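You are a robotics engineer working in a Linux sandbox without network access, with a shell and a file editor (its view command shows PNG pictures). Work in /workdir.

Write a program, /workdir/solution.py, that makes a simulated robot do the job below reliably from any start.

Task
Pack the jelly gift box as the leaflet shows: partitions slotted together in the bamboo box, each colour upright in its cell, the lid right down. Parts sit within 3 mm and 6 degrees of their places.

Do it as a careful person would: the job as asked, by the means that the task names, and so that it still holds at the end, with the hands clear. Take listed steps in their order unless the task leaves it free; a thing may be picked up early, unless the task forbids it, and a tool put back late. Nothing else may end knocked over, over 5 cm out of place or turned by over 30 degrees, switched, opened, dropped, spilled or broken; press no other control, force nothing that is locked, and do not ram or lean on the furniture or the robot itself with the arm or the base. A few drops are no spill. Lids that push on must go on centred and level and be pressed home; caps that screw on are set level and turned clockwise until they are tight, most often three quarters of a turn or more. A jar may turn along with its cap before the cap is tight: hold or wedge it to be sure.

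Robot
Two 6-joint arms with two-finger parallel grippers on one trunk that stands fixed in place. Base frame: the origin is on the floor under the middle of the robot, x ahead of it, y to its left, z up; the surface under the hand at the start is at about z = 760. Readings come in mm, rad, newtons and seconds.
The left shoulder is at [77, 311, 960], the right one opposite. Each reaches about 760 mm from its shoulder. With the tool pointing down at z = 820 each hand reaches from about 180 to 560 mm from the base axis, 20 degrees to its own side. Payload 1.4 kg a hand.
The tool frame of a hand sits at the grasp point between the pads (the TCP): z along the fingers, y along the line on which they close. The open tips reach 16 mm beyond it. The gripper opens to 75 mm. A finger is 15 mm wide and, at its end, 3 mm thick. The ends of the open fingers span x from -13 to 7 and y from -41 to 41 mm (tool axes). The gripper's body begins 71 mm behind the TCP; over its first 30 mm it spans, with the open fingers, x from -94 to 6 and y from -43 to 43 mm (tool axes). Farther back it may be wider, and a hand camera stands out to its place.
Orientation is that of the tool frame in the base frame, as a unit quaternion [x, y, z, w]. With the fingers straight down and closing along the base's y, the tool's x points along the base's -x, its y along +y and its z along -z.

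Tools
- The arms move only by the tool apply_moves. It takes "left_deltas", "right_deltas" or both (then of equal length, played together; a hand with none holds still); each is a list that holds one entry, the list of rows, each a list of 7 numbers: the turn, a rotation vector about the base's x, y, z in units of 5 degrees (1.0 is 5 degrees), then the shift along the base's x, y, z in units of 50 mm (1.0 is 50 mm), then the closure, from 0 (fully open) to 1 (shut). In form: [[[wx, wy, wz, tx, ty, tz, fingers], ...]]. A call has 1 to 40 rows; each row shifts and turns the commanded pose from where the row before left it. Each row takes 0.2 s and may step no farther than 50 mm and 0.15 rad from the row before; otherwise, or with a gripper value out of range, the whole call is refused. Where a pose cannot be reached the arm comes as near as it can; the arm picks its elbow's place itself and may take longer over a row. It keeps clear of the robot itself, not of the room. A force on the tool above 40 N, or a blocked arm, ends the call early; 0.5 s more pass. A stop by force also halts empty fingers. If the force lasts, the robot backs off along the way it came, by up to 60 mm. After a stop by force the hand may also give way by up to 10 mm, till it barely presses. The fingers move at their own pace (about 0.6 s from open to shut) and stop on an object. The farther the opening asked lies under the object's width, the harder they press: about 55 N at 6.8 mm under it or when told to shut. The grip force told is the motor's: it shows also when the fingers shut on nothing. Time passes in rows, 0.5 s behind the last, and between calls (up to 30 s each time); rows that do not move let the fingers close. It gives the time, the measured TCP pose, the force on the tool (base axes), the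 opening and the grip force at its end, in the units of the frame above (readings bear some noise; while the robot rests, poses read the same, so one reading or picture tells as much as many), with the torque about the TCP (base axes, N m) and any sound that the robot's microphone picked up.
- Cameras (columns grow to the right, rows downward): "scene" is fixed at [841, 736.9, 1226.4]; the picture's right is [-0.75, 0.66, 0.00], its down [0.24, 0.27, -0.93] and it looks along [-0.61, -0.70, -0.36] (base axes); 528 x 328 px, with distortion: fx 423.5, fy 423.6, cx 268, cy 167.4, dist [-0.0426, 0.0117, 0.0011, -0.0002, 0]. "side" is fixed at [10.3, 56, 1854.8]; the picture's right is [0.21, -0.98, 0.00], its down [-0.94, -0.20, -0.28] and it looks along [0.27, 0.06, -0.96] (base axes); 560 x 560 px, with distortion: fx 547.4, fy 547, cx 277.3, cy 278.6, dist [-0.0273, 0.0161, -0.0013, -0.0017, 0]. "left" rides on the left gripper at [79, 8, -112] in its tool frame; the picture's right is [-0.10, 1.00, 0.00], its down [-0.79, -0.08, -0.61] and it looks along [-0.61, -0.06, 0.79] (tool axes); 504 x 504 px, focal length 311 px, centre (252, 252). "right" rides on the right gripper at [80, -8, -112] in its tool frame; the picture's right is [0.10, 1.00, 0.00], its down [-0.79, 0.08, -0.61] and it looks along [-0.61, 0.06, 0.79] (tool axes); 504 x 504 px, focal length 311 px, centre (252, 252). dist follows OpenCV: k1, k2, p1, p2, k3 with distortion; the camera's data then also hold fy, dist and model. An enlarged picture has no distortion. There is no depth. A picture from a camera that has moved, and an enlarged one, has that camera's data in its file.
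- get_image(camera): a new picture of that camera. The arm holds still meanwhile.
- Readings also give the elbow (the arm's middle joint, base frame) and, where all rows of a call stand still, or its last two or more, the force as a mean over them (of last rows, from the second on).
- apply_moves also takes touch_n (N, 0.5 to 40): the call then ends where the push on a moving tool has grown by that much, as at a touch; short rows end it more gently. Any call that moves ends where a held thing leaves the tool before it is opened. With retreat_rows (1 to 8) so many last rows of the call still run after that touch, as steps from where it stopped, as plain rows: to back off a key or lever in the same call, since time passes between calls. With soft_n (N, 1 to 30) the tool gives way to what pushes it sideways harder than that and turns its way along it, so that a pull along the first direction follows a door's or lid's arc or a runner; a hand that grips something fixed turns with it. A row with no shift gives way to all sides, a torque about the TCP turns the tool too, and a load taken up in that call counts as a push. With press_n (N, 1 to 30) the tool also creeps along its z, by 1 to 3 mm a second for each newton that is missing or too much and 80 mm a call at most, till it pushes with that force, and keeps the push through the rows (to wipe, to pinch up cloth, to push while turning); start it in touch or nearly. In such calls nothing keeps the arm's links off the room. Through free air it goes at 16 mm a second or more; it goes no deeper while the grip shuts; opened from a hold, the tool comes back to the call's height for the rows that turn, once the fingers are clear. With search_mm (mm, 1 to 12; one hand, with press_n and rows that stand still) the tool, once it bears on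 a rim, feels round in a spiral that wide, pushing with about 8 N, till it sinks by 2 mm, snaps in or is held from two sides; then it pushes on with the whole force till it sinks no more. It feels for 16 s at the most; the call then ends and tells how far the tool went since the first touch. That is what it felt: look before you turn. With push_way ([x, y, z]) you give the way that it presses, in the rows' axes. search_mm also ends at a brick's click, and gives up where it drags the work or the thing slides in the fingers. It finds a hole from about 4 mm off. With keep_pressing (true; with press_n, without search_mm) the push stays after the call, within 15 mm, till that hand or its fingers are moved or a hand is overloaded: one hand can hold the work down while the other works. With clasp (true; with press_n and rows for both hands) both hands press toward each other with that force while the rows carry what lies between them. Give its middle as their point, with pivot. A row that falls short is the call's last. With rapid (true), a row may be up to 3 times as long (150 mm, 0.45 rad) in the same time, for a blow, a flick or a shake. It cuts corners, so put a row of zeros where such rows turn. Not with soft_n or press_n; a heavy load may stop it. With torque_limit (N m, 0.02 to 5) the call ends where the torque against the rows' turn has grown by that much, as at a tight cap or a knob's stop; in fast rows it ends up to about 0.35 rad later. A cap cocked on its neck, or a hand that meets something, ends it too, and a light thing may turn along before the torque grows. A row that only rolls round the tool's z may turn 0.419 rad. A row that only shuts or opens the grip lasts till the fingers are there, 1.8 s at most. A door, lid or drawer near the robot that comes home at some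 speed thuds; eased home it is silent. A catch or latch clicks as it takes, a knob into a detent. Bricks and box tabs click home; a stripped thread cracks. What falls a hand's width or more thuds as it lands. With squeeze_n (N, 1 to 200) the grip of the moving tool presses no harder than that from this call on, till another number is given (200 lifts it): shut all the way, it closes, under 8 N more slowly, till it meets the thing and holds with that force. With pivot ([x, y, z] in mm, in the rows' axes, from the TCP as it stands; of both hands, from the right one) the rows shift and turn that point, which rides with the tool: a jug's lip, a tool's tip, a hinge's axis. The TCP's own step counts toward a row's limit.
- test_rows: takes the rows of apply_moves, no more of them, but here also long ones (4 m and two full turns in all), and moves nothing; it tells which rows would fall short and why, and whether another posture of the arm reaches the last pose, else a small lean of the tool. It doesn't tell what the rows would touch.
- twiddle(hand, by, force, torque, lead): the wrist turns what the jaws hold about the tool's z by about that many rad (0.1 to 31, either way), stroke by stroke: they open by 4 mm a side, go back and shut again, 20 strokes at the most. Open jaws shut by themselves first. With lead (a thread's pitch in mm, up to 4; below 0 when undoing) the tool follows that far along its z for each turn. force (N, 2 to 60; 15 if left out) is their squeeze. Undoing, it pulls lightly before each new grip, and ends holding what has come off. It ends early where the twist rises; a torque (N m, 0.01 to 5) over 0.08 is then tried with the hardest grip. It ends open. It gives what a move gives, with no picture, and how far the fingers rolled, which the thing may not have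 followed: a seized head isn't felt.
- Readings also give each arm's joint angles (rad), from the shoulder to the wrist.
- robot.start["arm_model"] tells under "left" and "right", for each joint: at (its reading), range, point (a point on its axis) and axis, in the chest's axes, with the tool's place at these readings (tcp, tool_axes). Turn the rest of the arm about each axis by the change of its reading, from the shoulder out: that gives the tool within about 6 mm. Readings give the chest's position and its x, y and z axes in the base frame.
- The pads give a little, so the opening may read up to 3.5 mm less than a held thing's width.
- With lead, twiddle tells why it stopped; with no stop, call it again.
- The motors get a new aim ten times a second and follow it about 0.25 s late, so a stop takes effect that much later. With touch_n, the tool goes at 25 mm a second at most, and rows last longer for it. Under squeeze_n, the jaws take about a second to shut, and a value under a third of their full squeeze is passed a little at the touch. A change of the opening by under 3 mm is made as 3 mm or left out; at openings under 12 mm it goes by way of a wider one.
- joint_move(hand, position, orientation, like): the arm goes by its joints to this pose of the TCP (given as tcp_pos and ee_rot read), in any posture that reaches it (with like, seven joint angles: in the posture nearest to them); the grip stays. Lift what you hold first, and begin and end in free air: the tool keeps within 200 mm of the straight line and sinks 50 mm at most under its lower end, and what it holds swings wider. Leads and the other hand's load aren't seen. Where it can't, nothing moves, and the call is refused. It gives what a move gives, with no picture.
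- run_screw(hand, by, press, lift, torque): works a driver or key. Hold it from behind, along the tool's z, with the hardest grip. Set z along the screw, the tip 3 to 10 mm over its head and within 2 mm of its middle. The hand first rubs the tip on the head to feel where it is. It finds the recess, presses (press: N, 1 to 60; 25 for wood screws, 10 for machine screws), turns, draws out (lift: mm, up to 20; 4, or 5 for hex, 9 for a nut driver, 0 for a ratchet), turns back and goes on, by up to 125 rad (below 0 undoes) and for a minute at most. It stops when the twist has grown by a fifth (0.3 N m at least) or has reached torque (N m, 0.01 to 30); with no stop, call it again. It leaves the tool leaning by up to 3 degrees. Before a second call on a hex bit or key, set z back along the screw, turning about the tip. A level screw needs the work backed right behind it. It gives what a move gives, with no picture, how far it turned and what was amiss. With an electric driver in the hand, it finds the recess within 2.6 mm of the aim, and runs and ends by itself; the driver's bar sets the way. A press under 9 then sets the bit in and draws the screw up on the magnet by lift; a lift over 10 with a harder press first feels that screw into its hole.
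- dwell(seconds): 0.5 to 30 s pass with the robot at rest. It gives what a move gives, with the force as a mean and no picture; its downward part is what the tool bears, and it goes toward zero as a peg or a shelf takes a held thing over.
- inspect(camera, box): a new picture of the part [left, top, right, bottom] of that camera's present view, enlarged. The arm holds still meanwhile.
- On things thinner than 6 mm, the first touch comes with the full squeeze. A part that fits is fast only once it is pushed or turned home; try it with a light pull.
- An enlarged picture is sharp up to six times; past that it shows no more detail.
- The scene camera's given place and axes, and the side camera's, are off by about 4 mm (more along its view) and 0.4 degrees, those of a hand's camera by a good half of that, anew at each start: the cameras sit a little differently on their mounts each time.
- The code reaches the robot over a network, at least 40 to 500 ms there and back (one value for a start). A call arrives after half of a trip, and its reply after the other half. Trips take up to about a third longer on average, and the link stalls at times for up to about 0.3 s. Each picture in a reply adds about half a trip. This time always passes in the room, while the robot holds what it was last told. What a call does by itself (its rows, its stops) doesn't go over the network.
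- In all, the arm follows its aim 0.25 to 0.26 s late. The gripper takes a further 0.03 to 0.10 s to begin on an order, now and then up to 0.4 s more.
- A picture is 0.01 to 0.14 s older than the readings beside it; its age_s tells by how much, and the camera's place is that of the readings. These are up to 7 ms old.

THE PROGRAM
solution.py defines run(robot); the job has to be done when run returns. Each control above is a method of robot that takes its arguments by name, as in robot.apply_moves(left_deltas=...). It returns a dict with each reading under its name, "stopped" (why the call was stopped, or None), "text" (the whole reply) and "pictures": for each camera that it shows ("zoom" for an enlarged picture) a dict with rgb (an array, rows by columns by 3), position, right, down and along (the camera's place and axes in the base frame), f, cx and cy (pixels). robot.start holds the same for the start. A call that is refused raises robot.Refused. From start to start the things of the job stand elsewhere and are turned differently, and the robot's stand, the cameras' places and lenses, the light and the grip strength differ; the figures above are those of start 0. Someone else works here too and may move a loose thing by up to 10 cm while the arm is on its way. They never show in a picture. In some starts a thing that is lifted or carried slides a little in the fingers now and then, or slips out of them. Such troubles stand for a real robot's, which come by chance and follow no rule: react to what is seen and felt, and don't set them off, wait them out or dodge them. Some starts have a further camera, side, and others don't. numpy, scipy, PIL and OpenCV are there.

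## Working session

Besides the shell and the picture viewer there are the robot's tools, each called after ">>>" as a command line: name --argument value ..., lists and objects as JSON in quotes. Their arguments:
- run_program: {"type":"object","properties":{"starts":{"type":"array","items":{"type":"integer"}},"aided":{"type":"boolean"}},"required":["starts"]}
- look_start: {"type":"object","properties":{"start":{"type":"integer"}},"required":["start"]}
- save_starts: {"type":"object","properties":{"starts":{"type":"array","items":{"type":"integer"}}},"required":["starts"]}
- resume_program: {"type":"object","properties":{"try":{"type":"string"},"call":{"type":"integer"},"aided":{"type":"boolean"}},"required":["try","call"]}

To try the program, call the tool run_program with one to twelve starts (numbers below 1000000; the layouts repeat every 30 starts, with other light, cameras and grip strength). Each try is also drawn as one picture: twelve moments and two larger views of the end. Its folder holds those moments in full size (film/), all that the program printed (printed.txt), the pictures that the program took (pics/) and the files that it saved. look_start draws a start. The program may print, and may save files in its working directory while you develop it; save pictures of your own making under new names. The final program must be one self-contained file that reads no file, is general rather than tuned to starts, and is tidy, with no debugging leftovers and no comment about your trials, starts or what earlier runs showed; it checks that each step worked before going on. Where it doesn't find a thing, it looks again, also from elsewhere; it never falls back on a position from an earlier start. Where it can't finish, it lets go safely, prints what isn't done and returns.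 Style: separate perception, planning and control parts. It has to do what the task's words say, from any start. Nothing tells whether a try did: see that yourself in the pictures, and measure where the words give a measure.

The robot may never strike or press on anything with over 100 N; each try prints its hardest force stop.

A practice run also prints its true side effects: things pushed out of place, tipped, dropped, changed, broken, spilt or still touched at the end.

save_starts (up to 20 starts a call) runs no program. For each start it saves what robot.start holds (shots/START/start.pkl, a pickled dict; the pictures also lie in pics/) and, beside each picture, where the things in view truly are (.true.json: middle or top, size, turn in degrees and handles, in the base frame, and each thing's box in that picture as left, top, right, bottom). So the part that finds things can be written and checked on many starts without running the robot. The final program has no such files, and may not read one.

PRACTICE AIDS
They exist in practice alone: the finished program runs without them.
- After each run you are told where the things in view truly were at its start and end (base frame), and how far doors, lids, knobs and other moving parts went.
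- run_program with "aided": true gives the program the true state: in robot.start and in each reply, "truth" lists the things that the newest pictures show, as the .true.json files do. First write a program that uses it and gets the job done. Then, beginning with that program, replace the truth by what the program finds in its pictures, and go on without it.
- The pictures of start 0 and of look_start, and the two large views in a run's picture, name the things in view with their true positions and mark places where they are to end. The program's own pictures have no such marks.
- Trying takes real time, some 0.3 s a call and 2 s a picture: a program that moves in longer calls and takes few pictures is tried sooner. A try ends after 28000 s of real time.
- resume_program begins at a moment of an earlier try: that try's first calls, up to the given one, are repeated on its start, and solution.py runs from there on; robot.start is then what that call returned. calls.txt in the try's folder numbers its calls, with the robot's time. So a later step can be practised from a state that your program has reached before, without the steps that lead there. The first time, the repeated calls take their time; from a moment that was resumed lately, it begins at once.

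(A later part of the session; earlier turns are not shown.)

```bash
cd /workdir && cat parts/3_perception.py
```

```text
# ======================================================================================
# Perception
# ======================================================================================

# The fingers' outlines in the right hand's picture, shut and fully open.
FINGERS = np.array([
    [[(245, 213), (251, 213), (251, 232), (234, 358), (157, 358), (168, 328), (229, 246)],
     [(257, 214), (262, 215), (274, 252), (310, 305), (345, 360), (248, 360), (253, 232)]],
    [[(167, 205), (174, 207), (174, 232), (155, 358), (15, 358), (43, 315), (138, 240)],
     [(333, 220), (338, 221), (363, 258), (414, 308), (468, 360), (329, 360), (326, 240)]]], float)

CHANNELS = {
    "wood": lambda r, g, b: 0.6 * r + 0.4 * g - b,
    "bright": lambda r, g, b: (r + g + b) / 3,
    "white": lambda r, g, b: np.minimum(np.minimum(r, g), b),
    "pale": lambda r, g, b: np.dstack([b, 1.2 * b - 0.7 * r]),      # against grey, and against wood
    "red": lambda r, g, b: r - (g + b) / 2,
}


def gripper_mask(side, opening, size):
    mask = np.zeros(size, np.uint8)
    for outline in FINGERS[0] + (FINGERS[1] - FINGERS[0]) * opening / 75:
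        cv2.fillPoly(mask, [outline.round().astype(np.int32)], 1)
    mask[358:] = 1
    mask = cv2.dilate(mask, cv2.getStructuringElement(cv2.MORPH_ELLIPSE, (15, 15)))
    return (mask if side == "right" else mask[:, ::-1]) > 0


def sample(image, pixels, how=cv2.INTER_LINEAR):
    grid = pixels.reshape(len(pixels), -1, 2).astype(np.float32)
    values = cv2.remap(image, grid[..., 0], grid[..., 1], how, borderMode=cv2.BORDER_REPLICATE)
    return values.reshape(pixels.shape[:-1] + image.shape[2:])


class View:
    """A hand camera's picture, and where it was taken from."""

    def __init__(self, picture, pose, side, opening):
        self.rgb = picture["rgb"].astype(np.float32)
        self.focal, self.centre = picture["f"], np.array([picture["cx"], picture["cy"]]) - 0.5
        self.pose = pose
        self.masked = gripper_mask(side, opening, self.rgb.shape[:2])

    def channel(self, name):
        return CHANNELS[name](*cv2.split(self.rgb))

    def project(self, points):
        local = carry(inv(self.pose), points)
        return local[..., :2] / np.maximum(local[..., 2:], 1) * self.focal + self.centre

    def shows(self, pixels):
        inside = ((pixels > 3) & (pixels < np.array(self.masked.shape[::-1]) - 4)).all(-1)
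        columns, rows = pixels[inside].round().astype(int).T
        inside[inside] = ~self.masked[rows, columns]
        return inside


class Plan:
    """A view redrawn as a map of the level plane at height z."""

    def __init__(self, view, z, centre, radius, cell):
        steps = np.arange(-radius, radius + cell, cell)
        x, y = np.meshgrid(centre[0] + steps, centre[1] + steps, indexing="ij")
        self.points, self.cell = np.dstack([x, y, np.full_like(x, z)]), cell
        pixels = view.project(self.points)
        self.seen = view.shows(pixels)
        self.rgb = sample(view.rgb, pixels)

    def channel(self, name):
        return CHANNELS[name](*cv2.split(self.rgb))

    def match(self, evidence, pattern, radius, yaws):
        """For each cell, the best agreement of the evidence with a turned pattern, and its yaw."""
        evidence = np.where(self.seen, evidence, 0).astype(np.float32)
        count = int(radius / self.cell)
        x, y = np.mgrid[-count:count + 1, -count:count + 1] * self.cell
        best, best_yaw = np.full(evidence.shape, -np.inf), np.zeros(evidence.shape)
        for yaw in yaws:
            cos, sin = np.cos(yaw), np.sin(yaw)
            kernel = pattern(np.abs(x * cos + y * sin), np.abs(y * cos - x * sin)).astype(np.float32)
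            score = cv2.filter2D(evidence, -1, kernel / np.abs(kernel).sum(), borderType=cv2.BORDER_CONSTANT)
            best_yaw[score > best] = yaw
            best = np.maximum(best, score)
        return best, best_yaw

    def peaks(self, score, least, apart, most):
        """The cells with the highest scores, some way apart."""
        score, found = score.copy(), []
        while len(found) < most and score.max() > least:
            found.append(np.unravel_index(score.argmax(), score.shape))
            score[norm(self.points - self.points[found[-1]], axis=2) < apart] = -np.inf
        return found


def spread(x, y, z, roll_degrees, pitch_degrees, yaw_degrees):
    """How uncertain a pose is, along and about its own axes."""
    return np.array([x, y, z, roll_degrees * DEG, pitch_degrees * DEG, yaw_degrees * DEG])


@dataclass
class Fit:
    pose: np.ndarray
    support: float      # the share of the edge samples in sight that were found
    count: int          # how many were found
    ends: tuple = ()    # of a partition: how clearly each end in sight shows, up to 1


def edge_offsets(image, pixels, normals, reach, response):
    """Searches across edges. Gives how far off each one lies, and how strong it is."""
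    steps = np.arange(-reach - 2, reach + 2.01, 0.5)
    tangents = normals[:, ::-1] * [1, -1]
    grid = (pixels[:, None, None] + steps[:, None, None] * normals[:, None, None]
            + np.array([-1.5, 0, 1.5])[:, None] * tangents[:, None, None])
    strength = response(sample(image, grid, cv2.INTER_CUBIC).mean(2))
    steps = steps[3:-3]
    peak = (strength[:, 1:-1] >= strength[:, :-2]) & (strength[:, 1:-1] > strength[:, 2:])
    score = np.where(peak, strength[:, 1:-1] * np.exp(-0.5 * (steps[1:-1] / reach) ** 2), 0)
    best = score.argmax(1) + 1
    before, top, after = (strength[np.arange(len(pixels)), best + i] for i in (-1, 0, 1))
    fine = np.clip(0.5 * (before - after) / np.minimum(before - 2 * top + after, -1e-6), -1, 1)
    return steps[best] + 0.5 * fine, np.where(score.max(1) > 0, top, 0)


def rise(profile):
    return np.atleast_3d(profile[:, 4:-2] - profile[:, 2:-4]).max(2)


def change(profile):
    return norm(profile[:, 4:-2] - profile[:, 2:-4], axis=2)


def ridge(profile):
    sides = profile[:, :-6], profile[:, 6:]
    return profile[:, 3:-3] - (sides[0] + sides[1]) / 2 - 0.35 * np.abs(sides[0] - sides[1])


def in_sight(view, shape, pose, others):
    """Which of a shape's edge samples the view shows."""
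    eye, world = view.pose[:3, 3], carry(pose, shape.points)
    seen = view.shows(view.project(world)) & ~shape.hides(carry(inv(pose), eye), shape.points)
    for other in others:
        back = inv(other.pose)
        seen[seen] = ~other.shape.hides(carry(back, eye), carry(back, world[seen]), 1.0)
    return seen


def edge_normals(view, pose, points, along, inward):
    """Where edge samples lie in the picture, and the directions across them, toward their faces."""
    pixels = view.project(carry(pose, points))
    normals = unit(view.project(carry(pose, points + 0.1 * along)) - pixels)[:, ::-1] * [1, -1]
    normals[(normals * (view.project(carry(pose, points + 0.1 * inward)) - pixels)).sum(1) < 0] *= -1
    return pixels, normals


def find_edges(view, shape, pose, others, reach):
    """Pairs the shape's edge samples in sight with edges in the picture.

    Gives the samples, the pixels found, the edges' normals and weights from 0 to 1."""
    eye, seen = carry(inv(pose), view.pose[:3, 3]), in_sight(view, shape, pose, others)
    kind, points, along, inward = (values[seen] for values in (shape.kind, shape.points, shape.along, shape.inward))
    rays = unit(points - eye)
    aside = unit(np.cross(rays, along))
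    outline = np.zeros(len(points), bool)
    for sign in (1, -1) if shape.outline else ():
        free = (kind <= CREASE) & ~shape.hides(eye, points + sign * 0.15 * aside + 80 * rays)
        inward[free], outline[free] = -sign * aside[free], True
    pixels, normals = edge_normals(view, pose, points, along, inward)
    offsets, weights = np.zeros(len(points)), np.full(len(points), np.nan)
    coarse = reach > 5
    for chosen, channel, response in ((outline, shape.outline, rise), (kind == BORDER, shape.face, rise),
                                      (kind == LINE, shape.face, ridge),
                                      (kind == STEP, None, lambda profile: change(profile) / 3),
                                      ((kind == CREASE) & ~outline & (reach < 3), None, change)):
        if chosen.any():
            image = view.channel(channel) if channel else view.rgb
            if coarse and channel == "wood":
                image = cv2.GaussianBlur(2 * np.clip(image, -10, 40), (0, 0), 1)
            offsets[chosen], strength = edge_offsets(image, pixels[chosen], normals[chosen], reach, response)
            weights[chosen] = np.clip(strength / 20, 0, 1) ** 2
    used = ~np.isnan(weights)
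    return points[used], (pixels + offsets[:, None] * normals)[used], normals[used], weights[used]


def fit_pose(view, shape, guess, doubt, others=(), reach=8.0, start=None):
    """Moves a shape, held to a guess by the given doubt, onto its edges in the picture."""
    pose = guess if start is None else start
    for reach in [reach / 2 ** i for i in range(6) if reach / 2 ** i > 2.4] + [2.0, 2.0]:
        points, pixels, normals, weights = find_edges(view, shape, pose, others, reach)
        if len(points) < 8:
            return Fit(guess, 0.0, 0)
        for step in range(5):
            seen_as = inv(view.pose) @ pose
            local = carry(seen_as, points)
            misses = ((view.project(carry(pose, points)) - pixels) * normals).sum(1)
            pull = np.c_[normals, -(normals * local[:, :2]).sum(1) / local[:, 2]] * view.focal / local[:, 2:]
            pull = pull @ seen_as[:3, :3]
            slope = np.c_[pull, np.cross(points, pull)]
            trust = weights / (1 + (misses / (reach / 4 if step else reach)) ** 2) ** 2 / (reach / 2)
            drift = gap(inv(guess) @ pose, np.eye(4))
            pose = pose @ nudge(-np.linalg.solve(slope.T @ (slope * trust[:, None]) + np.diag(doubt ** -2.0),
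                                                 slope.T @ (trust * misses) + drift / doubt ** 2))
    found = (np.abs(misses) < 0.9) & (weights > 0.1)
    return Fit(pose, found.mean(), found.sum())


def tint_of(rgb):
    return np.log((rgb[..., 2] + 2) / (rgb[..., 0] + 2))


def end_contrasts(view, shape, pose, shifts):
    """For each end in sight and each lengthwise shift: how clearly a partition's colour stops there."""
    top = view.project(carry(pose, shape.points * [1, 0, 1]))
    tints = tint_of(sample(view.rgb, top[:, None])[view.shows(top), 0])
    tint = np.clip(np.median(tints) if len(tints) else 0, -0.42, -0.2) - 0.02
    half, steps, contrasts = shape.corners[:, 0].max(), np.arange(-3.75, 4, 0.5), []
    for sign in (1, -1):
        profile = np.array([(half, 0, 0), (half, 0, 20), (half - 2, 0, 22), (half - 7, 0, 22)]) * [sign, 1, 1]
        pixels = view.project(carry(pose, profile))
        inward = unit(pixels[3] - pixels[2])
        corner = profile[(pixels @ inward).argmin()]
        if view.shows(view.project(carry(pose, [corner + (3 * sign, 0, 0), corner]))).all():
            ends = view.project(carry(pose, corner + np.outer(shifts, (1, 0, 0))))
            rgb = sample(view.rgb, ends[:, None] + steps[:, None] * inward)
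            alike = np.where(rgb.min(-1) > 205, 1, np.clip(2 - np.abs(tint_of(rgb) - tint) / 0.085, -1, 1))
            contrasts.append((alike * np.sign(steps)).mean(1))
    return contrasts


def fit_strip(view, shape, guess, doubt, others=(), reach=8.0):
    """Like fit_pose. A partition's place along its length is found from where its colour ends."""
    across = np.r_[0.01, doubt[1:]]
    pose = fit_pose(view, shape, guess, across, others, reach).pose
    shifts = np.linspace(-4, 4, 161) * doubt[0]
    contrasts = end_contrasts(view, shape, pose, shifts)
    best = np.argmax(sum(contrasts) - 0.02 * (shifts / doubt[0]) ** 2)
    shift = flat(shifts[best], 0, 0)
    fit = fit_pose(view, shape, guess @ shift, across, others, 2.0, start=pose @ shift)
    fit.ends = tuple(contrast[best] for contrast in contrasts)
    return fit


def fit_shape(view, shape, guess, doubt, others=(), reach=8.0):
    fit = (fit_strip if shape in (LONG, SHORT) and doubt[0] > 1 else fit_pose)(view, shape, guess, doubt, others, reach)
    note(view, shape, fit, guess) #DEV
    return fit


def box_candidates(view, centre, radius):
    """Rough poses of wood-coloured rectangles of the box's size."""
    def pattern(u, v):
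        outside = np.maximum(u - 115, v - 63)
        return (outside < -4) - 1.5 * ((outside > 8) & (outside < 28))

    plan = Plan(view, TABLE + 12, centre, radius + 150, 4.0)
    wood = plan.channel("wood") / (plan.channel("bright") + 10)
    score, yaw = plan.match(np.clip((wood - 0.25) * 10, -1, 1), pattern, 170, np.arange(-180, 0, 4) * DEG)
    return [flat(*plan.points[cell][:2], TABLE, yaw[cell]) for cell in plan.peaks(score, 0.45, 60, 3)]


def strip_candidates(view, shape, centre, radius, z):
    """Rough poses of thin, pale bars of a partition's length."""
    half = shape.corners[:, 0].max()

    def pattern(u, v):
        return ((u < half - 2) * ((v < 1.6) - 0.3 * ((v > 4) & (v < 8)))
                - 1.5 * ((u > half + 3) & (u < half + 16) & (v < 1.6)))

    plan = Plan(view, z + STRIP_HEIGHT, centre, radius + half, 1.5)
    bright = plan.channel("bright")
    pale = (bright - cv2.morphologyEx(bright, cv2.MORPH_OPEN, np.ones((6, 6)))) / 12 - 1.5
    evidence = np.clip(np.minimum(pale, plan.channel("wood") / 5), -1, 1)
    score, yaw = plan.match(evidence, pattern, half + 16, np.arange(-180, 0, 110 / half) * DEG)
    return [flat(*plan.points[cell][:2], z, yaw[cell]) for cell in plan.peaks(score, 0.4, 20, 24)]


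def lid_candidates(view, centre, radius, z):
    """Rough poses of red bands with a bow across their middle."""
    def pattern(u, v):
        return (((u < 5) & (v < 58)) | ((u < 20) & (v < 7))) - 0.4 * ((u > 10) & (u < 24) & (v > 22) & (v < 60))

    plan = Plan(view, z + LID_HEIGHT, centre, radius + 60, 2.0)
    red, green, blue = cv2.split(plan.rgb)
    evidence = np.clip(((red - np.maximum(green, blue)) - 2 * np.abs(green - blue)) / (red + 20) * 10 - 1.5, -1, 1)
    score, yaw = plan.match(evidence, pattern, 66, np.arange(-180, 0, 3) * DEG)
    return [flat(*plan.points[cell][:2], z, yaw[cell]) for cell in plan.peaks(score, 0.5, 40, 3)]


def cup_candidates(view, centre, radius, z):
    """Rough poses of the white rings that are printed on the cups' tops."""
    def pattern(u, v):
        r = np.hypot(u, v)
        return (np.abs(r - 15.3) < 0.7) - 0.5 * (np.abs(r - 12.8) < 0.9)

    plan = Plan(view, z + CUP_HEIGHT, centre, radius + 20, 0.8)
    white = plan.channel("white")
    line = white - cv2.morphologyEx(white, cv2.MORPH_OPEN, np.ones((5, 5)))
    score, _ = plan.match(np.clip(line / 10 - 1, -1, 1), pattern, 17, [0])
    return [flat(*plan.points[cell][:2], z) for cell in plan.peaks(score, 0.35, 25, 16)]


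def cup_colour(view, pose):
    """The name of the colour of a cup's top, or None if it has none."""
    pixels = view.project(carry(pose, np.vstack([circle(r, CUP_HEIGHT, 24) for r in (9, 11, 13)])))
    colour = np.median(sample(view.rgb, pixels[:, None])[view.shows(pixels), 0], axis=0)
    hue, saturation, _ = cv2.cvtColor(colour.reshape(1, 1, 3).astype(np.float32), cv2.COLOR_RGB2HSV)[0, 0]
    names = ((13, "red"), (65, "orange"), (170, "green"), (245, "blue"), (325, "purple"), (361, "red"))
    return next(name for limit, name in names if hue < limit) if saturation > 0.18 else None


def refit(view, shape, guess, doubt, others=(), reach=8.0):
    """The pose of a thing that is close to the guess, or None if the picture does not bear it out."""
    fit = fit_shape(view, shape, guess, doubt, others, reach)
    support, count = {BOX: (0.65, 40), LID: (0.5, 20)}.get(shape, (0.65, 6))
    return fit.pose if fit.support > support and fit.count > count and max(fit.ends, default=1) > 0.25 else None


def track(view, shape, guess, *doubts):
    """Like refit, with wider and wider doubts; a cup is also looked for by its rim."""
    for look in (CUP, SHINY_CUP) if shape is CUP else (shape,):
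        for doubt, reach in doubts:
            pose = refit(view, look, guess, doubt, (), reach)
            if pose is not None:
                return pose
    return None


def spot(view, thing, centre, radius, z, others):
    """The poses of all things of that kind which stand upright at about the height z, in full view."""
    if thing.shape is CUP:
        guesses, doubt, reach = cup_candidates(view, centre, radius, z), spread(4, 4, 3, 0.5, 0.5, 0.1), 3
    elif thing.shape is LID:
        guesses, doubt, reach = lid_candidates(view, centre, radius, z), spread(5, 5, 3, 2, 2, 3), 12
    else:
        guesses, doubt, reach = strip_candidates(view, thing.shape, centre, radius, z), spread(3, 3, 2, 0.3, 0.3, 2), 6
    enough = {LONG: 70, SHORT: 42, CUP: 40, LID: 45}[thing.shape]
    found = []
    for guess in guesses:
        if not any(other.covers(guess[:3, 3], 8) for other in found + list(others)):
            fit = fit_shape(view, thing.shape, guess, doubt, (), reach)
            if fit.count >= enough and min(fit.ends, default=1) > 0.25:
                if thing.colour is None or cup_colour(view, fit.pose) == thing.colour:
                    found.append(Thing(thing.name, thing.shape, fit.pose))
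    return [other.pose for other in found]


def spot_box(view, centre, others=()):
    """The box's pose, when it may be anywhere in the picture, or None."""
    for guess in box_candidates(view, centre, 200):
        pose = refit(view, BOX, guess, spread(20, 20, 20, 5, 5, 5), others, reach=40)
        if pose is not None:
            return pose
    return None


def calibrate(arms, sightings, box):
    """Finds the joints' zero errors, the cameras' mounts and the box, from looks at the box.

    A sighting is an arm, its joint readings, its slack, and the box's pose in its camera."""
    doubt = np.r_[np.full(6, 3 * DEG), spread(2, 2, 2, 0.3, 0.3, 0.3)]
    noise = spread(0.5, 0.5, 0.7, 0.15, 0.15, 0.1)

    def unpack(numbers):
        errors = numbers[4:].reshape(len(arms), 12)
        moved = flat(*numbers[:3]) @ box @ flat(0, 0, 0, numbers[3] * DEG)
        return moved, errors, dict(zip(arms, errors * doubt))

    def misses(numbers):
        pose, errors, of = unpack(numbers)
        seen = [arm.chain.pose(joints + of[arm][:6] + slack) @ arm.design_mount @ nudge(of[arm][6:]) @ local
                for arm, joints, slack, local in sightings]
        return np.r_[np.ravel([gap(s, pose) / noise for s in seen]), errors.ravel(), numbers[2] / 1.0]

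    result = least_squares(misses, np.zeros(4 + 12 * len(arms)), loss="soft_l1", f_scale=2.0)
    pose, _, of = unpack(result.x)
    return pose, of, np.sqrt(np.mean(result.fun[:6 * len(sightings)] ** 2))
```

```bash
cd /workdir && cat parts/4_planning.py parts/5_control.py
```

```text
# ======================================================================================
# Planning
# ======================================================================================

TRANSIT = TABLE + 112       # the tool's height for moves across the table


# ---- Postures and paths ----

def bearing(chain, point):
    """The direction from the arm's foot to a point."""
    away = point[:2] - chain.points[0, :2]
    return np.arctan2(away[1], away[0])


def posture(chain, pose, room=1.0):
    """The joints for a pose with the elbow up, or None if they leave too little room to their limits."""
    swing = bearing(chain, pose[:3, 3])
    roll = wrap(swing - yaw_of(pose) + np.pi)
    joints, miss = chain.solve(pose, np.array([swing, 0.7, 1.2, 1.0, 1.57, roll]))
    free = np.minimum(joints - chain.limits[:, 0], chain.limits[:, 1] - joints)
    return joints if miss < 0.1 and free.min() > 0.1 * room else None


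def line(chain, joints, goal, step):
    """Joints along the straight line to a pose, or as near to it as they can, at most step mm apart."""
    start = chain.pose(joints)
    way = gap(goal, start)
    count = int(np.ceil(max(norm(way[:3]), norm(way[3:]) * 330, 0.01) / step))
    path = []
    for i in range(count):
        joints = chain.solve(between(start, goal, (i + 1) / count), joints)[0]
        path.append(joints)
    return path


def swing_path(chain, joints, end):
    """Joints along an even sweep between two postures that does not dip on the way."""
    first, last = chain.pose(joints), chain.pose(end)
    way = gap(last, first)
    count = int(np.ceil(max(norm(way[:3]) / 30, norm(way[3:]) / 0.09, np.abs(end - joints).max() / 0.1, 1)))
    path = []
    for part in np.arange(1, count + 1) / count:
        mean = joints + (end - joints) * part
        path.append(chain.solve(at_height(chain.pose(mean), first[2, 3] + way[2] * part), mean)[0])
    return path


# ---- Views ----

def facing(point, distance, yaw, pitch, roll=0.0):
    """The hand's pose that shows a point at a distance, clear of the fingers in the picture."""
    pose = hand_pose(point, yaw, pitch) @ nudge([0, 0, 0, roll, 0, 0])
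    return pose @ flat(0.25 * distance - 80, 0, 112 - 0.97 * distance)


def viewpoint(arm, point, distance, swing, pitch_degrees):
    """The view of a point that comes nearest to the wanted one and is within reach, or None."""
    for share in (1, 0.5):
        for pitch in sorted(range(-30, 51, 5), key=lambda p: abs(p - pitch_degrees)):
            pose = facing(point, distance, bearing(arm.chain, point) + share * swing, pitch * DEG)
            if pose[2, 3] > TABLE + 100 and arm.reaches(pose, room=1.8):
                return pose
    return None


def calibration_views(chain, box, count):
    """Views of the box from postures as different as can be, in the order of the wrist's roll."""
    centre = box[:3, 3] + [0, 0, 15]
    poses = [facing(centre, distance, bearing(chain, centre) + swing * DEG, pitch * DEG, roll * DEG)
             for distance in (220, 290) for swing in (-65, -30, 0, 30, 65)
             for pitch in (0, 18, 36) for roll in (-15, 15)]
    options = [(pose, posture(chain, pose, 1.5)) for pose in poses if pose[2, 3] > TABLE + 115 and nearness(pose) > 190]
    options = [option for option in options if option[1] is not None]
    scale = np.array([3, 2, 1.5, 2, 2, 1])
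    chosen = options[:1]
    while len(chosen) < min(count, len(options)):
        chosen.append(max(options, key=lambda o: min(norm((o[1] - c[1]) * scale) for c in chosen)))
    return [pose for pose, joints in sorted(chosen, key=lambda c: c[1][5])]


def nearness(pose):
    """The least x of a hand's tips, camera and heel: the robot's own body lies that way."""
    return carry(pose, [(0, 0, 0), (80, 0, -112), (-94, 0, -85)])[:, 0].min()


# ---- Grips ----

@dataclass
class Handling:
    """How a kind of part is held and carried."""
    opening: float          # of the fingers, on the way down to it
    release: float          # of the fingers, in the box
    squeeze: float
    widths: tuple           # the openings that show that it is held
    carry_height: float     # of its foot
    hover: np.ndarray       # its pose over its seat, from which it goes in
    grips: list             # poses of the hand in the part's frame, the best first
    easy: int               # so many of them are upright enough to be content with


def grip_at(point, yaw, pitch_degrees, depth):
    """The hand's pose that puts a spot on the pads, so far beyond the TCP, at the point."""
    return hand_pose(point, yaw, pitch_degrees * DEG) @ flat(2, 0, -depth)


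def entry(shape, along, far, near):
    """A partition's pose over its seat: shifted along itself, its ends' feet at these heights."""
    length = 2 * shape.corners[:, 0].max()
    return nudge([along, 0, (far + near) / 2, 0, np.arcsin((near - far) / length), 0])


LONG_GRIPS = [grip_at((-33, 0, 19), 0, pitch, 10) for pitch in (5, 12, 19, 26, 33)]
SHORT_GRIPS = [grip_at((x, 0, 17), 0, pitch, 10) for x in (18, -18) for pitch in (5, 12, 19, 26, 33)]
CUP_GRIPS = [grip_at((0, 0, 36), 0, pitch, 7) for pitch in (15, 20, 25, 30, 35, 8, 40)]
LID_GRIPS = [grip_at((0, 0, 58), yaw, pitch, 9) for yaw in (np.pi / 2, 0) for pitch in range(5, 36, 5)]
BOX_GRIPS = [grip_at((106, -25, 22), np.pi / 2, pitch, 10) for pitch in range(5, 41, 5)]
HANDLING = {
    LONG: Handling(15, 15, 200, (1.2, 4.5), TABLE + 82, entry(LONG, -1.25, 27, 36), LONG_GRIPS, 3),
    SHORT: Handling(15, 15, 200, (1.2, 4.5), TABLE + 82, entry(SHORT, -1.25, 27, 36), SHORT_GRIPS, 4),
    CUP: Handling(54, 46, 12, (27, 38), TABLE + 58, flat(0, 0, 6), CUP_GRIPS, 5),
    LID: Handling(70, 70, 25, (14, 52), TABLE + 60, flat(0, 0, 30), LID_GRIPS, 4),
}


def turnings(chain, shape, pose):
    """The poses in which a thing looks the same."""
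    if shape is CUP:
        ahead = bearing(chain, pose[:3, 3]) - yaw_of(pose)
        return [pose @ flat(0, 0, 0, ahead + swing * DEG) for swing in (0, 25, -25, 50, -50, 80, -80)]
    return [pose, pose @ flat(0, 0, 0, np.pi)]


def leaned(pose, degrees):
    """A partition's pose, with its top leaned away from the robot."""
    pivot = flat(0, 0, 14)
    return pose @ pivot @ nudge([0, 0, 0, -np.sign(pose[0, 1]) * degrees * DEG, 0, 0]) @ inv(pivot)


def suited(arm, shape, pose, grip, room=1.0, lean=0):
    """The turning of a pose at which the arm can hold a part by that grip and lift it, or None."""
    def twist(option):
        return abs(wrap(yaw_of(option @ grip) + np.pi - bearing(arm.chain, option[:3, 3])))

    for option in sorted(turnings(arm.chain, shape, pose), key=twist):
        hand = leaned(option, lean) @ grip
        lifted = at_height(leaned(option, lean) @ HANDLING[shape].hover, HANDLING[shape].carry_height) @ grip
        if arm.reaches(at_height(lifted, max(lifted[2, 3], TRANSIT)), hand, room=room):
            return option
    return None


@dataclass
class Transfer:
    arm: "Arm"
    start: np.ndarray       # the part's pose, turned to suit the arm
    grip: np.ndarray
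    lean: float             # of the hand, in degrees, to keep it off the robot's body


def plan_transfer(arms, shape, places, goal):
    """A way to take a part from one of the places, by a grip that also suits the goal; or None."""
    for lean in (0, 6, 12, 18) if shape is SHORT else (0,):
        for arm in arms:
            for grip in HANDLING[shape].grips:
                if suited(arm, shape, goal, grip) is not None:
                    for place in places:
                        start = suited(arm, shape, place, grip, lean=lean)
                        if start is not None:
                            return Transfer(arm, start, grip, lean)
    return None


def at_ease(arm, shape, seat):
    """Whether the arm reaches a seat with a grip that is upright enough."""
    handling = HANDLING[shape]
    return any(suited(arm, shape, seat, grip) is not None for grip in handling.grips[:handling.easy])


def near_place(long_partition):
    """The place for the box that is handiest for both arms: beside the board, toward the robot."""
    board = flat(*long_partition[:2, 3], TABLE, wrap(yaw_of(long_partition) + np.pi / 2, np.pi) - np.pi / 2)
    return board @ flat(-273, max(-60, 385 - board[0, 3]), 0)


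def offset(thing, seat):
    """How far a thing's farthest corner is from where its seat puts it, sideways and in height."""
    local = inv(seat) @ thing.pose
    spare = yaw_of(local) if thing.shape is CUP else yaw_of(local) - wrap(yaw_of(local), np.pi)
    errors = carry(local @ flat(0, 0, 0, -spare), thing.shape.corners) - thing.shape.corners
    return norm(errors[:, :2], axis=1).max(), np.abs(errors[:, 2]).max()


# ======================================================================================
# Control
# ======================================================================================

def camera_pose(picture):
    axes = np.c_[picture["right"], picture["down"], picture["along"]]
    return frame(Rotation.from_matrix(axes).as_matrix(), picture["position"])


class Arm:
    """One arm with its hand and camera. Poses and joints are true ones, not the readings.

    A joint trails its command by a dead band of friction, so the command leads the wanted
    angle in the direction of travel."""

    FRICTION = np.array([4, 15, 10, 7, 7, 8]) * 1e-3
    BACKLASH = np.array([0.12 * DEG, 0, 0, 0, 0, 0])
    RUN_UP = np.array([9, 24, 16, 12, 14, 16]) * 1e-3       # travel that gets a joint sliding evenly

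    def __init__(self, robot, side):
        self.robot, self.side = robot, side
        self.chain = Chain(robot.start, side)
        self.errors = np.zeros(12)                          # the joints' zeros, the camera's mount
        self.heading = np.zeros(6)                          # each joint's last direction, -1 to 1
        self.closure = 0.0
        self._note(robot.start)
        self.command = self.chain.pose(self.reading)
        self.design_mount = inv(self.command) @ camera_pose(robot.start["pictures"][side])
        self.aim = self.joints

    @property
    def slack(self):
        return -self.BACKLASH * self.heading

    @property
    def joints(self):
        return self.reading + self.errors[:6] + self.slack

    @property
    def pose(self):
        return self.chain.pose(self.joints)

    def correct(self, errors):
        self.aim = self.aim + errors[:6] - self.errors[:6]
        self.errors = errors

    def _note(self, reply):
        tool = frame(Rotation.from_quat(reply[self.side + "_ee_rot"]).as_matrix(), reply[self.side + "_tcp_pos"])
        self.reading = self.chain.solve(tool, np.array(reply[self.side + "_joint angles"])[Chain.JOINTS])[0]
        self.opening = reply[self.side + "_gripper_width"]
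        self.force = np.array(reply[self.side + "_contact_force"])

    def _row(self, step):
        return np.r_[step[3:] / (5 * DEG), step[:3] / 50, self.closure].tolist()

    def _start_afresh(self):
        """After a stop, the command is where the arm has got to."""
        self.aim = self.joints
        self.command = self.chain.pose(self.reading + self.FRICTION * self.heading)

    def reaches(self, *poses, room=1.0):
        """Whether the joints allow these poses and the robot's own body leaves room for them."""
        postures = [posture(self.chain, pose, room) for pose in poses]
        if any(joints is None for joints in postures):
            return False
        if min(map(nearness, poses)) > 260:
            return True
        stops = [flat(-5 * min(room, 1), 0, 0) @ self.chain.pose(joints - self.errors[:6]) for joints in postures]
        stops = [self.command, flat(max(340 - stops[0][0, 3], 0), 0, 0) @ stops[0]] + stops
        rows = [self._row(gap(end, start)) for start, end in zip(stops, stops[1:])]
        return "body" not in self.robot.test_rows(**{self.side + "_deltas": [rows]})["text"]

    def _play(self, rows, **options):
        for first in range(0, len(rows), 40):
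            reply = self.robot.apply_moves(**{self.side + "_deltas": [rows[first:first + 40]]}, **options)
            self._note(reply)
            if reply["stopped"]:
                print("STOP", reply["stopped"], reply["text"]) #DEV
                self._start_afresh()
                raise Trouble("the %s arm stopped: %s" % (self.side, reply["stopped"]))

    def follow(self, path):
        """Takes the joints through a path, a row or more for each of its points."""
        rows = []
        for joints in path:
            haste = abs(joints - self.aim)[Chain.ELBOW] / (0.06 * joints[Chain.ELBOW])
            self.heading = np.clip(self.heading + (joints - self.aim) / 7e-4, -1, 1)
            self.aim = joints
            command = self.chain.pose(joints - self.errors[:6] - self.slack + self.FRICTION * self.heading)
            step = gap(command, self.command)
            parts = int(max(norm(step[:3]) / 48, norm(step[3:]) / 0.145, haste)) + 1
            rows += [self._row(step / parts)] * parts
            self.command = command
        self._play(rows)

    @property
    def lag(self):
        """The shift and the turn by which the hand falls short of its aim."""
        return gap(self.chain.pose(self.aim), self.pose)

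    def arrive(self):
        """Checks a move through free air, and adds a share of what it fell short to all later ones."""
        step = -0.6 * self.lag
        if norm(self.lag[:3]) > 30:
            log("SHORT", self.lag) #DEV
            self._start_afresh()
            raise Trouble("the %s arm fell short" % self.side)
        self.command = frame(turn(step[3:]) @ self.command[:3, :3], self.command[:3, 3] + step[:3])

    def slide(self, goal, step=5.0):
        """Moves the hand along a straight line."""
        self.follow(line(self.chain, self.aim, goal, step))

    def lift(self, height, step=5.0):
        self.slide(raised(self.chain.pose(self.aim), height), step)

    def urge(self, depth):
        """Adds a way down to this move and all later ones."""
        self._play([self._row(np.array([0, 0, -depth / 2, 0, 0, 0]))] * 2)

    def travel(self, goal, height=TRANSIT):
        """Goes up to a safe height, across, and down to the goal."""
        here = self.chain.pose(self.aim)
        above = at_height(goal, max(height, goal[2, 3]))
        end = posture(self.chain, above, room=0.3)
        if end is None:
            raise Trouble("a pose is out of reach")
        path = line(self.chain, self.aim, at_height(here, max(height, here[2, 3])), 15)
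        path += swing_path(self.chain, path[-1], end)
        self.follow(path + line(self.chain, end, goal, 15))
        self.arrive()

    def stroke(self, goal, rise=16.0):
        """Comes down to the goal from above. Every joint runs up to its angle the same way each
        time, so that a stroke's shortfall repeats and can be taken out of the next one."""
        path = line(self.chain, self.aim, raised(goal, rise), 8)
        down = np.array([path[-1]] + line(self.chain, path[-1], goal, rise / 4.99))
        travel = down[-1] - down[0]
        way = np.where(travel < -self.RUN_UP / 4, -1, 1)
        extra = way * np.maximum(self.RUN_UP - way * travel, 0)
        fade = np.linspace(1, 0, len(down))[:, None]
        self.follow(path[:-1] + [down[0] - extra] + list(down - extra * fade))
        self.arrive()

    def miss(self, goal, points=((0, 0, 0),)):
        """How far the given points of the hand are from where the goal puts them; height counts less."""
        return norm((carry(self.pose, points) - carry(goal, points)) * [1, 1, 0.3], axis=1).max()

    def settle(self, goal, within, points=((0, 0, 0),), tries=5):
        for _ in range(tries):
            self.stroke(goal)
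            log("stroke %.1f" % self.miss(goal, points), self.lag * [1, 1, 1, 1e3, 1e3, 1e3]) #DEV
            if self.miss(goal, points) < within:
                break

    def grip(self, opening, squeeze=None):
        self.closure = 1 - opening / 75
        self._play([[0.0] * 6 + [self.closure]] * 2, **({"squeeze_n": squeeze} if squeeze else {}))

    def look(self):
        if self.joints[Chain.ELBOW] < 0.8:
            self._note(self.robot.dwell(seconds=1.0))       # a stretched arm is slow to come to rest
        reply = self.robot.get_image(camera=self.side)
        picture = reply["pictures"][self.side]
        self.reading = self.chain.solve(camera_pose(picture) @ inv(self.design_mount), self.reading)[0]
        view = View(picture, self.pose @ self.design_mount @ nudge(self.errors[6:]), self.side, self.opening)
        keep(view, self, reply) #DEV
        return view
```

```bash
cd /workdir && cat parts/6_job.py
```

```text
# ======================================================================================
# The job
# ======================================================================================

# For each kind of part: where it is looked for first, from the box's first place, and the
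# height of what it stands on.
STORES = {LONG: (-100, -270, BOARD), SHORT: (-140, -270, BOARD), LID: (30, -270, BOARD), CUP: (-75, 260, TRAY)}

# Views to search from: how far aside of that place they aim, their swing and their pitch in degrees.
SURVEYS = [((0, 0), 0, 0), ((-50, 0), 20, 20), ((50, 0), -20, 0), ((-60, 0), 0, -10),
           ((60, 90), 0, 0), ((60, -90), 0, 0), ((-60, 90), 0, 0), ((-60, -90), 0, 0)]

# How uncertain a part's pose is: where it was spotted, in the hand, and where it was set in.
ON_THE_TABLE = {LONG: spread(3, 3, 2, 0.3, 0.3, 1), SHORT: spread(3, 3, 2, 0.3, 0.3, 1),
                CUP: spread(3, 3, 2, 0.3, 0.3, 0.1), LID: spread(3, 3, 2, 1.5, 1.5, 1)}
IN_THE_HAND = {LONG: spread(1.5, 1.5, 1, 0.5, 0.5, 0.7), SHORT: spread(1.5, 1.5, 1, 0.5, 0.5, 0.7),
               CUP: spread(2, 2, 0.02, 0.3, 0.5, 0.1), LID: spread(2, 2, 1, 2, 1, 2)}
AFTER_A_SLIP = {LONG: spread(3, 1.5, 3, 0.5, 5, 0.7), SHORT: spread(3, 1.5, 3, 0.5, 5, 0.7),
                CUP: spread(4, 2, 3, 1, 5, 0.1), LID: spread(5, 5, 5, 6, 3, 4)}
IN_THE_BOX = {LONG: spread(0.3, 0.3, 3, 1, 2, 0.2), SHORT: spread(0.3, 0.3, 3, 1, 3, 0.3),
              CUP: spread(3, 3, 0.5, 1, 1, 0.1), LID: spread(1, 1, 3, 2, 2, 1)}
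ATTEMPTS = 8


class Job:
    def __init__(self, robot):
        self.left, self.right = Arm(robot, "left"), Arm(robot, "right")
        self.arm = None             # the arm at work; the other one is parked
        self.box = Thing("box", BOX)
        self.home = None            # where the box stood at first
        self.todo, self.packed = packing_list(), []
        self.load = None            # the part in the hand
        self.held = None            # its pose in the hand
        self.origin = None          # where it was taken from
        self.crowded = False        # whether the board has yet to be led away from the robot

    # ---- Arms and looks ----

    def park(self, arm):
        side = 1 if arm is self.left else -1
        arm.travel(hand_pose((280, 400 * side, TABLE + 190), -0.2 * side, 5 * DEG))

    def use(self, arm):
        if arm is not self.arm:
            self.park(self.left if arm is self.right else self.right)
            self.arm = arm

    def arms_for(self, part):
        return [self.left, self.right] if part.shape is CUP else [self.right, self.left]

    def look_at(self, point, distance, swing=0.0, pitch_degrees=0):
        pose = viewpoint(self.arm, np.r_[point[:2], TABLE + 20], distance, swing, pitch_degrees)
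        if pose is None:
            return None
        self.arm.travel(pose)
        return self.arm.look()

    # ---- The box ----

    def contents(self):
        return [Thing(part.name, part.shape, self.box.pose @ part.seat) for part in self.packed]

    def like_box(self, pose):
        """Of the two poses in which the box looks the same, the one nearer to the last."""
        turned = self.box.pose is not None and abs(wrap(yaw_of(pose) - yaw_of(self.box.pose))) > np.pi / 2
        return pose @ flat(0, 0, 0, np.pi * turned)

    def find_box(self):
        last = [] if self.box.pose is None else [self.box.pose[:2, 3]]
        for point in last + [(460, -40), (520, 40), (400, -120), (400, 60), (540, -140), (320, 0)]:
            view = self.look_at(point, 330)
            pose = view and spot_box(view, point)
            if pose is not None:
                self.box.pose = at_height(levelled(self.like_box(pose)), TABLE)
                return
        raise Trouble("the box was not found")

    def track_box(self, view, others=()):
        """Brings the box's pose up to date from a close view of it."""
        guess, others = at_height(levelled(self.box.pose), TABLE), self.contents() + list(others)
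        pose = refit(view, BOX, guess, spread(4, 4, 2, 0.4, 0.4, 2), others, reach=16)
        if pose is None:
            self.find_box()
            raise Trouble("the box was not where it had been")
        self.box.pose = pose

    def sight_box(self, arm):
        self.use(arm)
        sightings = []
        for pose in calibration_views(arm.chain, self.box.pose, 6):
            if arm.reaches(pose):
                arm.travel(pose)
                view = arm.look()
                seen = spot_box(view, self.box.pose[:2, 3])
                if seen is not None:
                    sightings.append((arm, arm.reading, arm.slack, inv(view.pose) @ self.like_box(seen)))
        return sightings

    def calibrate(self):
        """Looks at the box from many postures, to learn where hands and cameras truly are."""
        for _ in range(3):
            self.use(self.right)
            self.find_box()
            right, left = self.sight_box(self.right), self.sight_box(self.left)
            if min(len(left), len(right)) >= 4:
                pose, errors, scatter = calibrate([self.left, self.right], left + right, self.box.pose)
                log("calibrated", len(right), len(left), show(pose), "%.2f" % scatter) #DEV
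                if scatter < 2.5:
                    self.box.pose = pose
                    for arm in errors:
                        arm.correct(errors[arm])
                    return
        raise Trouble("the looks at the box do not agree")

    def box_is_handy(self):
        return all(at_ease(self.arms_for(part)[0], part.shape, self.box.pose @ part.seat) for part in self.todo)

    def pull_box(self, goal):
        """Pinches the box's end wall and slides the box over the table."""
        arm = self.right
        self.use(arm)
        arm.grip(26)
        grip = next((grip for grip in BOX_GRIPS if arm.reaches(at_height(self.box.pose @ grip, TRANSIT), goal @ grip)), None)
        if grip is None:
            raise Trouble("the box is out of reach")
        arm.travel(raised(self.box.pose @ grip, 45))
        self.track_box(arm.look())
        self.descend(self.box.pose @ grip)
        arm.grip(0, 40)
        log("box pinched", arm.opening) #DEV
        if 4 < arm.opening < 9:
            arm.slide(at_height(goal, self.box.pose[2, 3]) @ grip, 5)
            self.box.pose = arm.pose @ inv(grip)
        arm.grip(26)
        arm.lift(35)

    # ---- Taking a part ----

    def search(self, part, first_view=0):
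        """Looks for such parts. Gives the places where they stand, view by view."""
        self.use(self.arms_for(part)[0])
        *store, z = STORES[part.shape]
        for aside, swing, pitch in SURVEYS[first_view:] + SURVEYS[:first_view]:
            point = self.home + store + aside
            view = self.look_at(point, 320, swing * DEG, pitch)
            places = view and spot(view, part, point, 170, z, [self.box])
            if places:
                yield sorted(places, key=lambda place: norm(place[:2, 3] - self.box.pose[:2, 3]))

    def plan(self, part, places):
        """A transfer of the part to its seat, or else to a free cell from which it can go on."""
        arms, box = self.arms_for(part), self.box.pose
        cells = [other.seat for other in self.todo[::-1] if other.shape is part.shape is CUP and other is not part]
        for stop in [part.seat] + cells:
            transfer = plan_transfer(arms, part.shape, places, box @ stop)
            if transfer and (stop is part.seat or plan_transfer(arms, part.shape, [box @ stop], box @ part.seat)):
                return transfer, stop
        return None

    def fetch(self, part, attempt):
        """Finds a part and takes it."""
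        self.use(self.arms_for(part)[0])
        self.arm.grip(HANDLING[part.shape].opening)
        for places in self.search(part, attempt % 4):
            plan = self.plan(part, places)
            if plan:
                return self.pick(part, *plan, HANDLING[part.shape].opening)
        raise Trouble("no %s was found within reach" % part.name)

    def descend(self, pose):
        self.arm.settle(raised(pose, 16), 2.0, tries=3)
        self.arm.slide(pose, 3)
        if -self.arm.lag[2] > 6:
            raise Trouble("the fingers came down on something")

    def pick(self, part, transfer, stop, opening):
        arm, grip = transfer.arm, transfer.grip
        self.use(arm)
        arm.grip(opening)
        arm.travel(raised(leaned(transfer.start, transfer.lean) @ flat(-12, 0, 0) @ grip, 45))
        doubt = (ON_THE_TABLE if part.stop is None or part.shape is CUP else IN_THE_BOX)[part.shape]
        part.pose = track(arm.look(), part.shape, transfer.start, (doubt, 12))
        if part.pose is None:
            raise Trouble("the %s is not where it was" % part.name)
        self.descend(leaned(part.pose, transfer.lean) @ grip)
        log("at grip", arm.lag[:3], "lean", transfer.lean) #DEV
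        arm.grip(0, HANDLING[part.shape].squeeze)
        log("gripped", arm.opening, arm.lag[:3]) #DEV
        self.held = inv(grip)
        self.held[[0, 2], 3] = (inv(arm.pose) @ leaned(part.pose, transfer.lean))[[0, 2], 3]
        self.load, self.origin, part.stop = part, part.pose, stop
        self.check_hold()
        if self.crowded:
            self.crowded = False
            arm.slide(flat(22, 0, 0) @ part.pose @ grip, 3)
            log("board shift", arm.lag[:3]) #DEV
            arm.slide(flat(19, 0, 0) @ part.pose @ grip, 3)
            self.origin = arm.pose @ self.held
        arm.lift(30, 4)
        self.check_hold()
        self.track_load(arm.look())

    def shorts_are_crowded(self):
        """Whether the board must go out a little, led by its long partition, to free the short
        ones from the robot's body."""
        shorts = next(self.search(Thing("short partition", SHORT)), [])
        return any(suited(self.arm, SHORT, short, SHORT_GRIPS[1], lean=6) is None for short in shorts)

    def check_hold(self):
        least, most = HANDLING[self.load.shape].widths
        if not least < self.arm.opening < most:
            part, self.load, self.load.stop = self.load, None, None
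            log("EVENT lost", self.arm.opening, show(self.arm.pose @ self.held)) #DEV
            self.arm.grip(HANDLING[part.shape].release)
            raise Trouble("the %s is not in the hand" % part.name)

    def track_load(self, view):
        """Brings the pose of the part in the hand up to date."""
        shape, guess = self.load.shape, self.arm.pose @ self.held
        pose = track(view, shape, guess, (IN_THE_HAND[shape], 8), (AFTER_A_SLIP[shape], 24))
        if pose is None:
            raise Trouble("the %s is not seen in the hand" % self.load.name)
        log("held moved", show(inv(self.held) @ inv(self.arm.pose) @ pose)) #DEV
        self.load.pose, self.held = pose, inv(self.arm.pose) @ pose

    # ---- Setting it in ----

    def carry_over(self):
        """Carries the load over its place. Gives that place, turned as the load will sit in it."""
        arm, part, handling = self.arm, self.load, HANDLING[self.load.shape]
        seat = suited(arm, part.shape, self.box.pose @ part.stop, inv(self.held), room=0.5)
        if seat is None:
            raise Trouble("the seat of the %s is out of reach" % part.name)
        above = at_height(seat @ handling.hover, handling.carry_height) @ inv(self.held)
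        back = flat(above[0, 3] - arm.pose[0, 3], 0, 0) @ at_height(arm.pose, above[2, 3])
        if part.shape is LID and back[0, 3] < arm.pose[0, 3] - 30 and arm.reaches(back):
            arm.travel(back, back[2, 3])
        arm.travel(above, above[2, 3])
        return inv(self.box.pose) @ seat

    def line_up(self, seat, within):
        """Brings the load to its hover, by eye."""
        arm, part = self.arm, self.load
        half = part.shape.corners[:, 0].max()
        for attempt in range(6):
            self.check_hold()
            view = arm.look()
            self.track_load(view)
            self.track_box(view, [part])
            goal = self.box.pose @ seat @ HANDLING[part.shape].hover @ inv(self.held)
            ends = carry(self.held, [(-half, 0, 0), (half, 0, 0)])
            log("line up %.1f" % arm.miss(goal, ends), show(inv(self.box.pose @ seat) @ part.pose)) #DEV
            if arm.miss(goal, ends) < within + 0.15 * attempt:
                return
            arm.settle(goal, within, ends, tries=4)
        raise Trouble("the %s does not come to rest over its seat" % part.name)

    def lower(self, pose, step, allowed):
        """Slides the load to a pose. If it stays too high even when urged on, it is held up."""
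        self.arm.slide(pose @ inv(self.held), step)
        if -self.arm.lag[2] > allowed - 1:
            self.arm.urge(4)
        log("lowered", self.arm.lag * [1, 1, 1, 1e3, 1e3, 1e3], self.arm.force) #DEV
        self.check_hold()
        if -self.arm.lag[2] > allowed:
            raise Trouble("the %s is held up" % self.load.name)

    def slot_in(self, seat, attempt):
        """One end goes into its groove first and feels for its back, then the other end follows."""
        seat = seat @ flat((0, 0, -1.5, 1.5)[attempt % 4], 0, 0)
        self.line_up(seat, 0.9)
        shape, seat = self.load.shape, self.box.pose @ seat
        self.lower(seat @ entry(shape, -1.25, 17.5, 26.5), 2, 3)
        self.lower(seat @ entry(shape, 2.5, 17.5, 26.5), 1, 4)
        self.lower(seat @ entry(shape, 2.5, 12, 12), 2, 5)
        self.lower(seat @ entry(shape, 2, -4, -4), 2, 8)

    def stand_in(self, seat):
        """Once the cup stands on the floor its height is known, and a look tells its place exactly."""
        for attempt in range(4):
            self.line_up(seat, 1.0)
            self.lower(raised(self.box.pose @ seat, -4), 1.5, 12)
            view = self.arm.look()
            self.track_box(view, [Thing("cup", CUP, self.arm.pose @ self.held)])
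            guess = self.box.pose @ at_height(inv(self.box.pose) @ self.arm.pose @ self.held, FLOOR)
            self.held = inv(self.arm.pose) @ guess
            self.track_load(view)
            log("standing", show(inv(self.box.pose @ seat) @ self.load.pose)) #DEV
            if offset(self.load, self.box.pose @ seat)[0] < 1.5 + 0.2 * attempt:
                return
            self.arm.lift(10, 3)

    def cover(self, seat):
        self.line_up(seat, 1.0)
        self.lower(raised(self.box.pose @ seat, -8), 2, 14)

    def let_go(self):
        self.arm.grip(HANDLING[self.load.shape].release)
        self.load = None
        self.arm.lift(35, 4)

    def set_in(self, attempt):
        seat = self.carry_over()
        if self.load.shape is CUP:
            self.stand_in(seat)
        elif self.load.shape is LID:
            self.cover(seat)
        else:
            self.slot_in(seat, attempt)
        self.let_go()

    def inspect(self, part):
        """Looks from the side at a part that was set in. Gives whether it sits in its seat."""
        stop = self.box.pose @ part.stop
        across = wrap(yaw_of(stop) + np.pi / 2 - bearing(self.arm.chain, stop[:3, 3]), np.pi) * (part.shape is not CUP)
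        for swing, pitch in ((0, 15), (30, 0), (-30, 30)):
            view = self.look_at(stop[:3, 3], 290 if part.shape is LID else 220, across + swing * DEG, pitch)
            if view:
                self.track_box(view, [Thing(part.name, part.shape, stop)])
                part.pose = refit(view, part.shape, self.box.pose @ part.stop, IN_THE_BOX[part.shape], (), 12)
                if part.pose is not None:
                    aside, high = offset(part, self.box.pose @ part.seat)
                    log("seated %.1f %.1f" % (aside, high), show(inv(self.box.pose @ part.seat) @ part.pose)) #DEV
                    return aside < 2.3 and high < 2.5
        part.stop = None
        raise Trouble("the %s is not in the box" % part.name)

    def retake(self, part):
        """Takes hold of a part that is in the box, but not yet in its seat."""
        plan = self.plan(part, [part.pose])
        if plan is None:
            raise Trouble("the %s cannot be taken again" % part.name)
        self.pick(part, *plan, HANDLING[part.shape].release)

    def back_off(self):
        try:
            self.arm.lift(25, 4)
            if self.load:
                self.check_hold()
        except Trouble as trouble:
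            print("While backing off:", trouble)

    # ---- The steps in their order ----

    def pack(self, part):
        for attempt in range(ATTEMPTS):
            try:
                log("=====", part.name, attempt) #DEV
                if part.stop is None:
                    self.fetch(part, attempt)
                if self.load:
                    self.set_in(attempt)
                if self.inspect(part):
                    return
                self.retake(part)
            except Trouble as trouble:
                print("Trying again:", trouble)
                self.back_off()
        raise Trouble("the %s could not be packed" % part.name)

    def run(self):
        self.calibrate()
        self.home = self.box.pose[:2, 3].copy()
        if not self.box_is_handy():
            self.pull_box(near_place(next(self.search(self.todo[0]))[0]))
            self.calibrate()
        self.crowded = self.shorts_are_crowded()
        while self.todo:
            if self.todo[0].shape is LID:
                for cup in [part for part in self.packed if part.shape is CUP]:
                    self.pack(cup)
            self.pack(self.todo[0])
            self.packed.append(self.todo.pop(0))
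        self.park(self.arm)


def run(robot):
    job = Job(robot)
    try:
        job.run()
    except Trouble as trouble:
        print("Stopped:", trouble)
```

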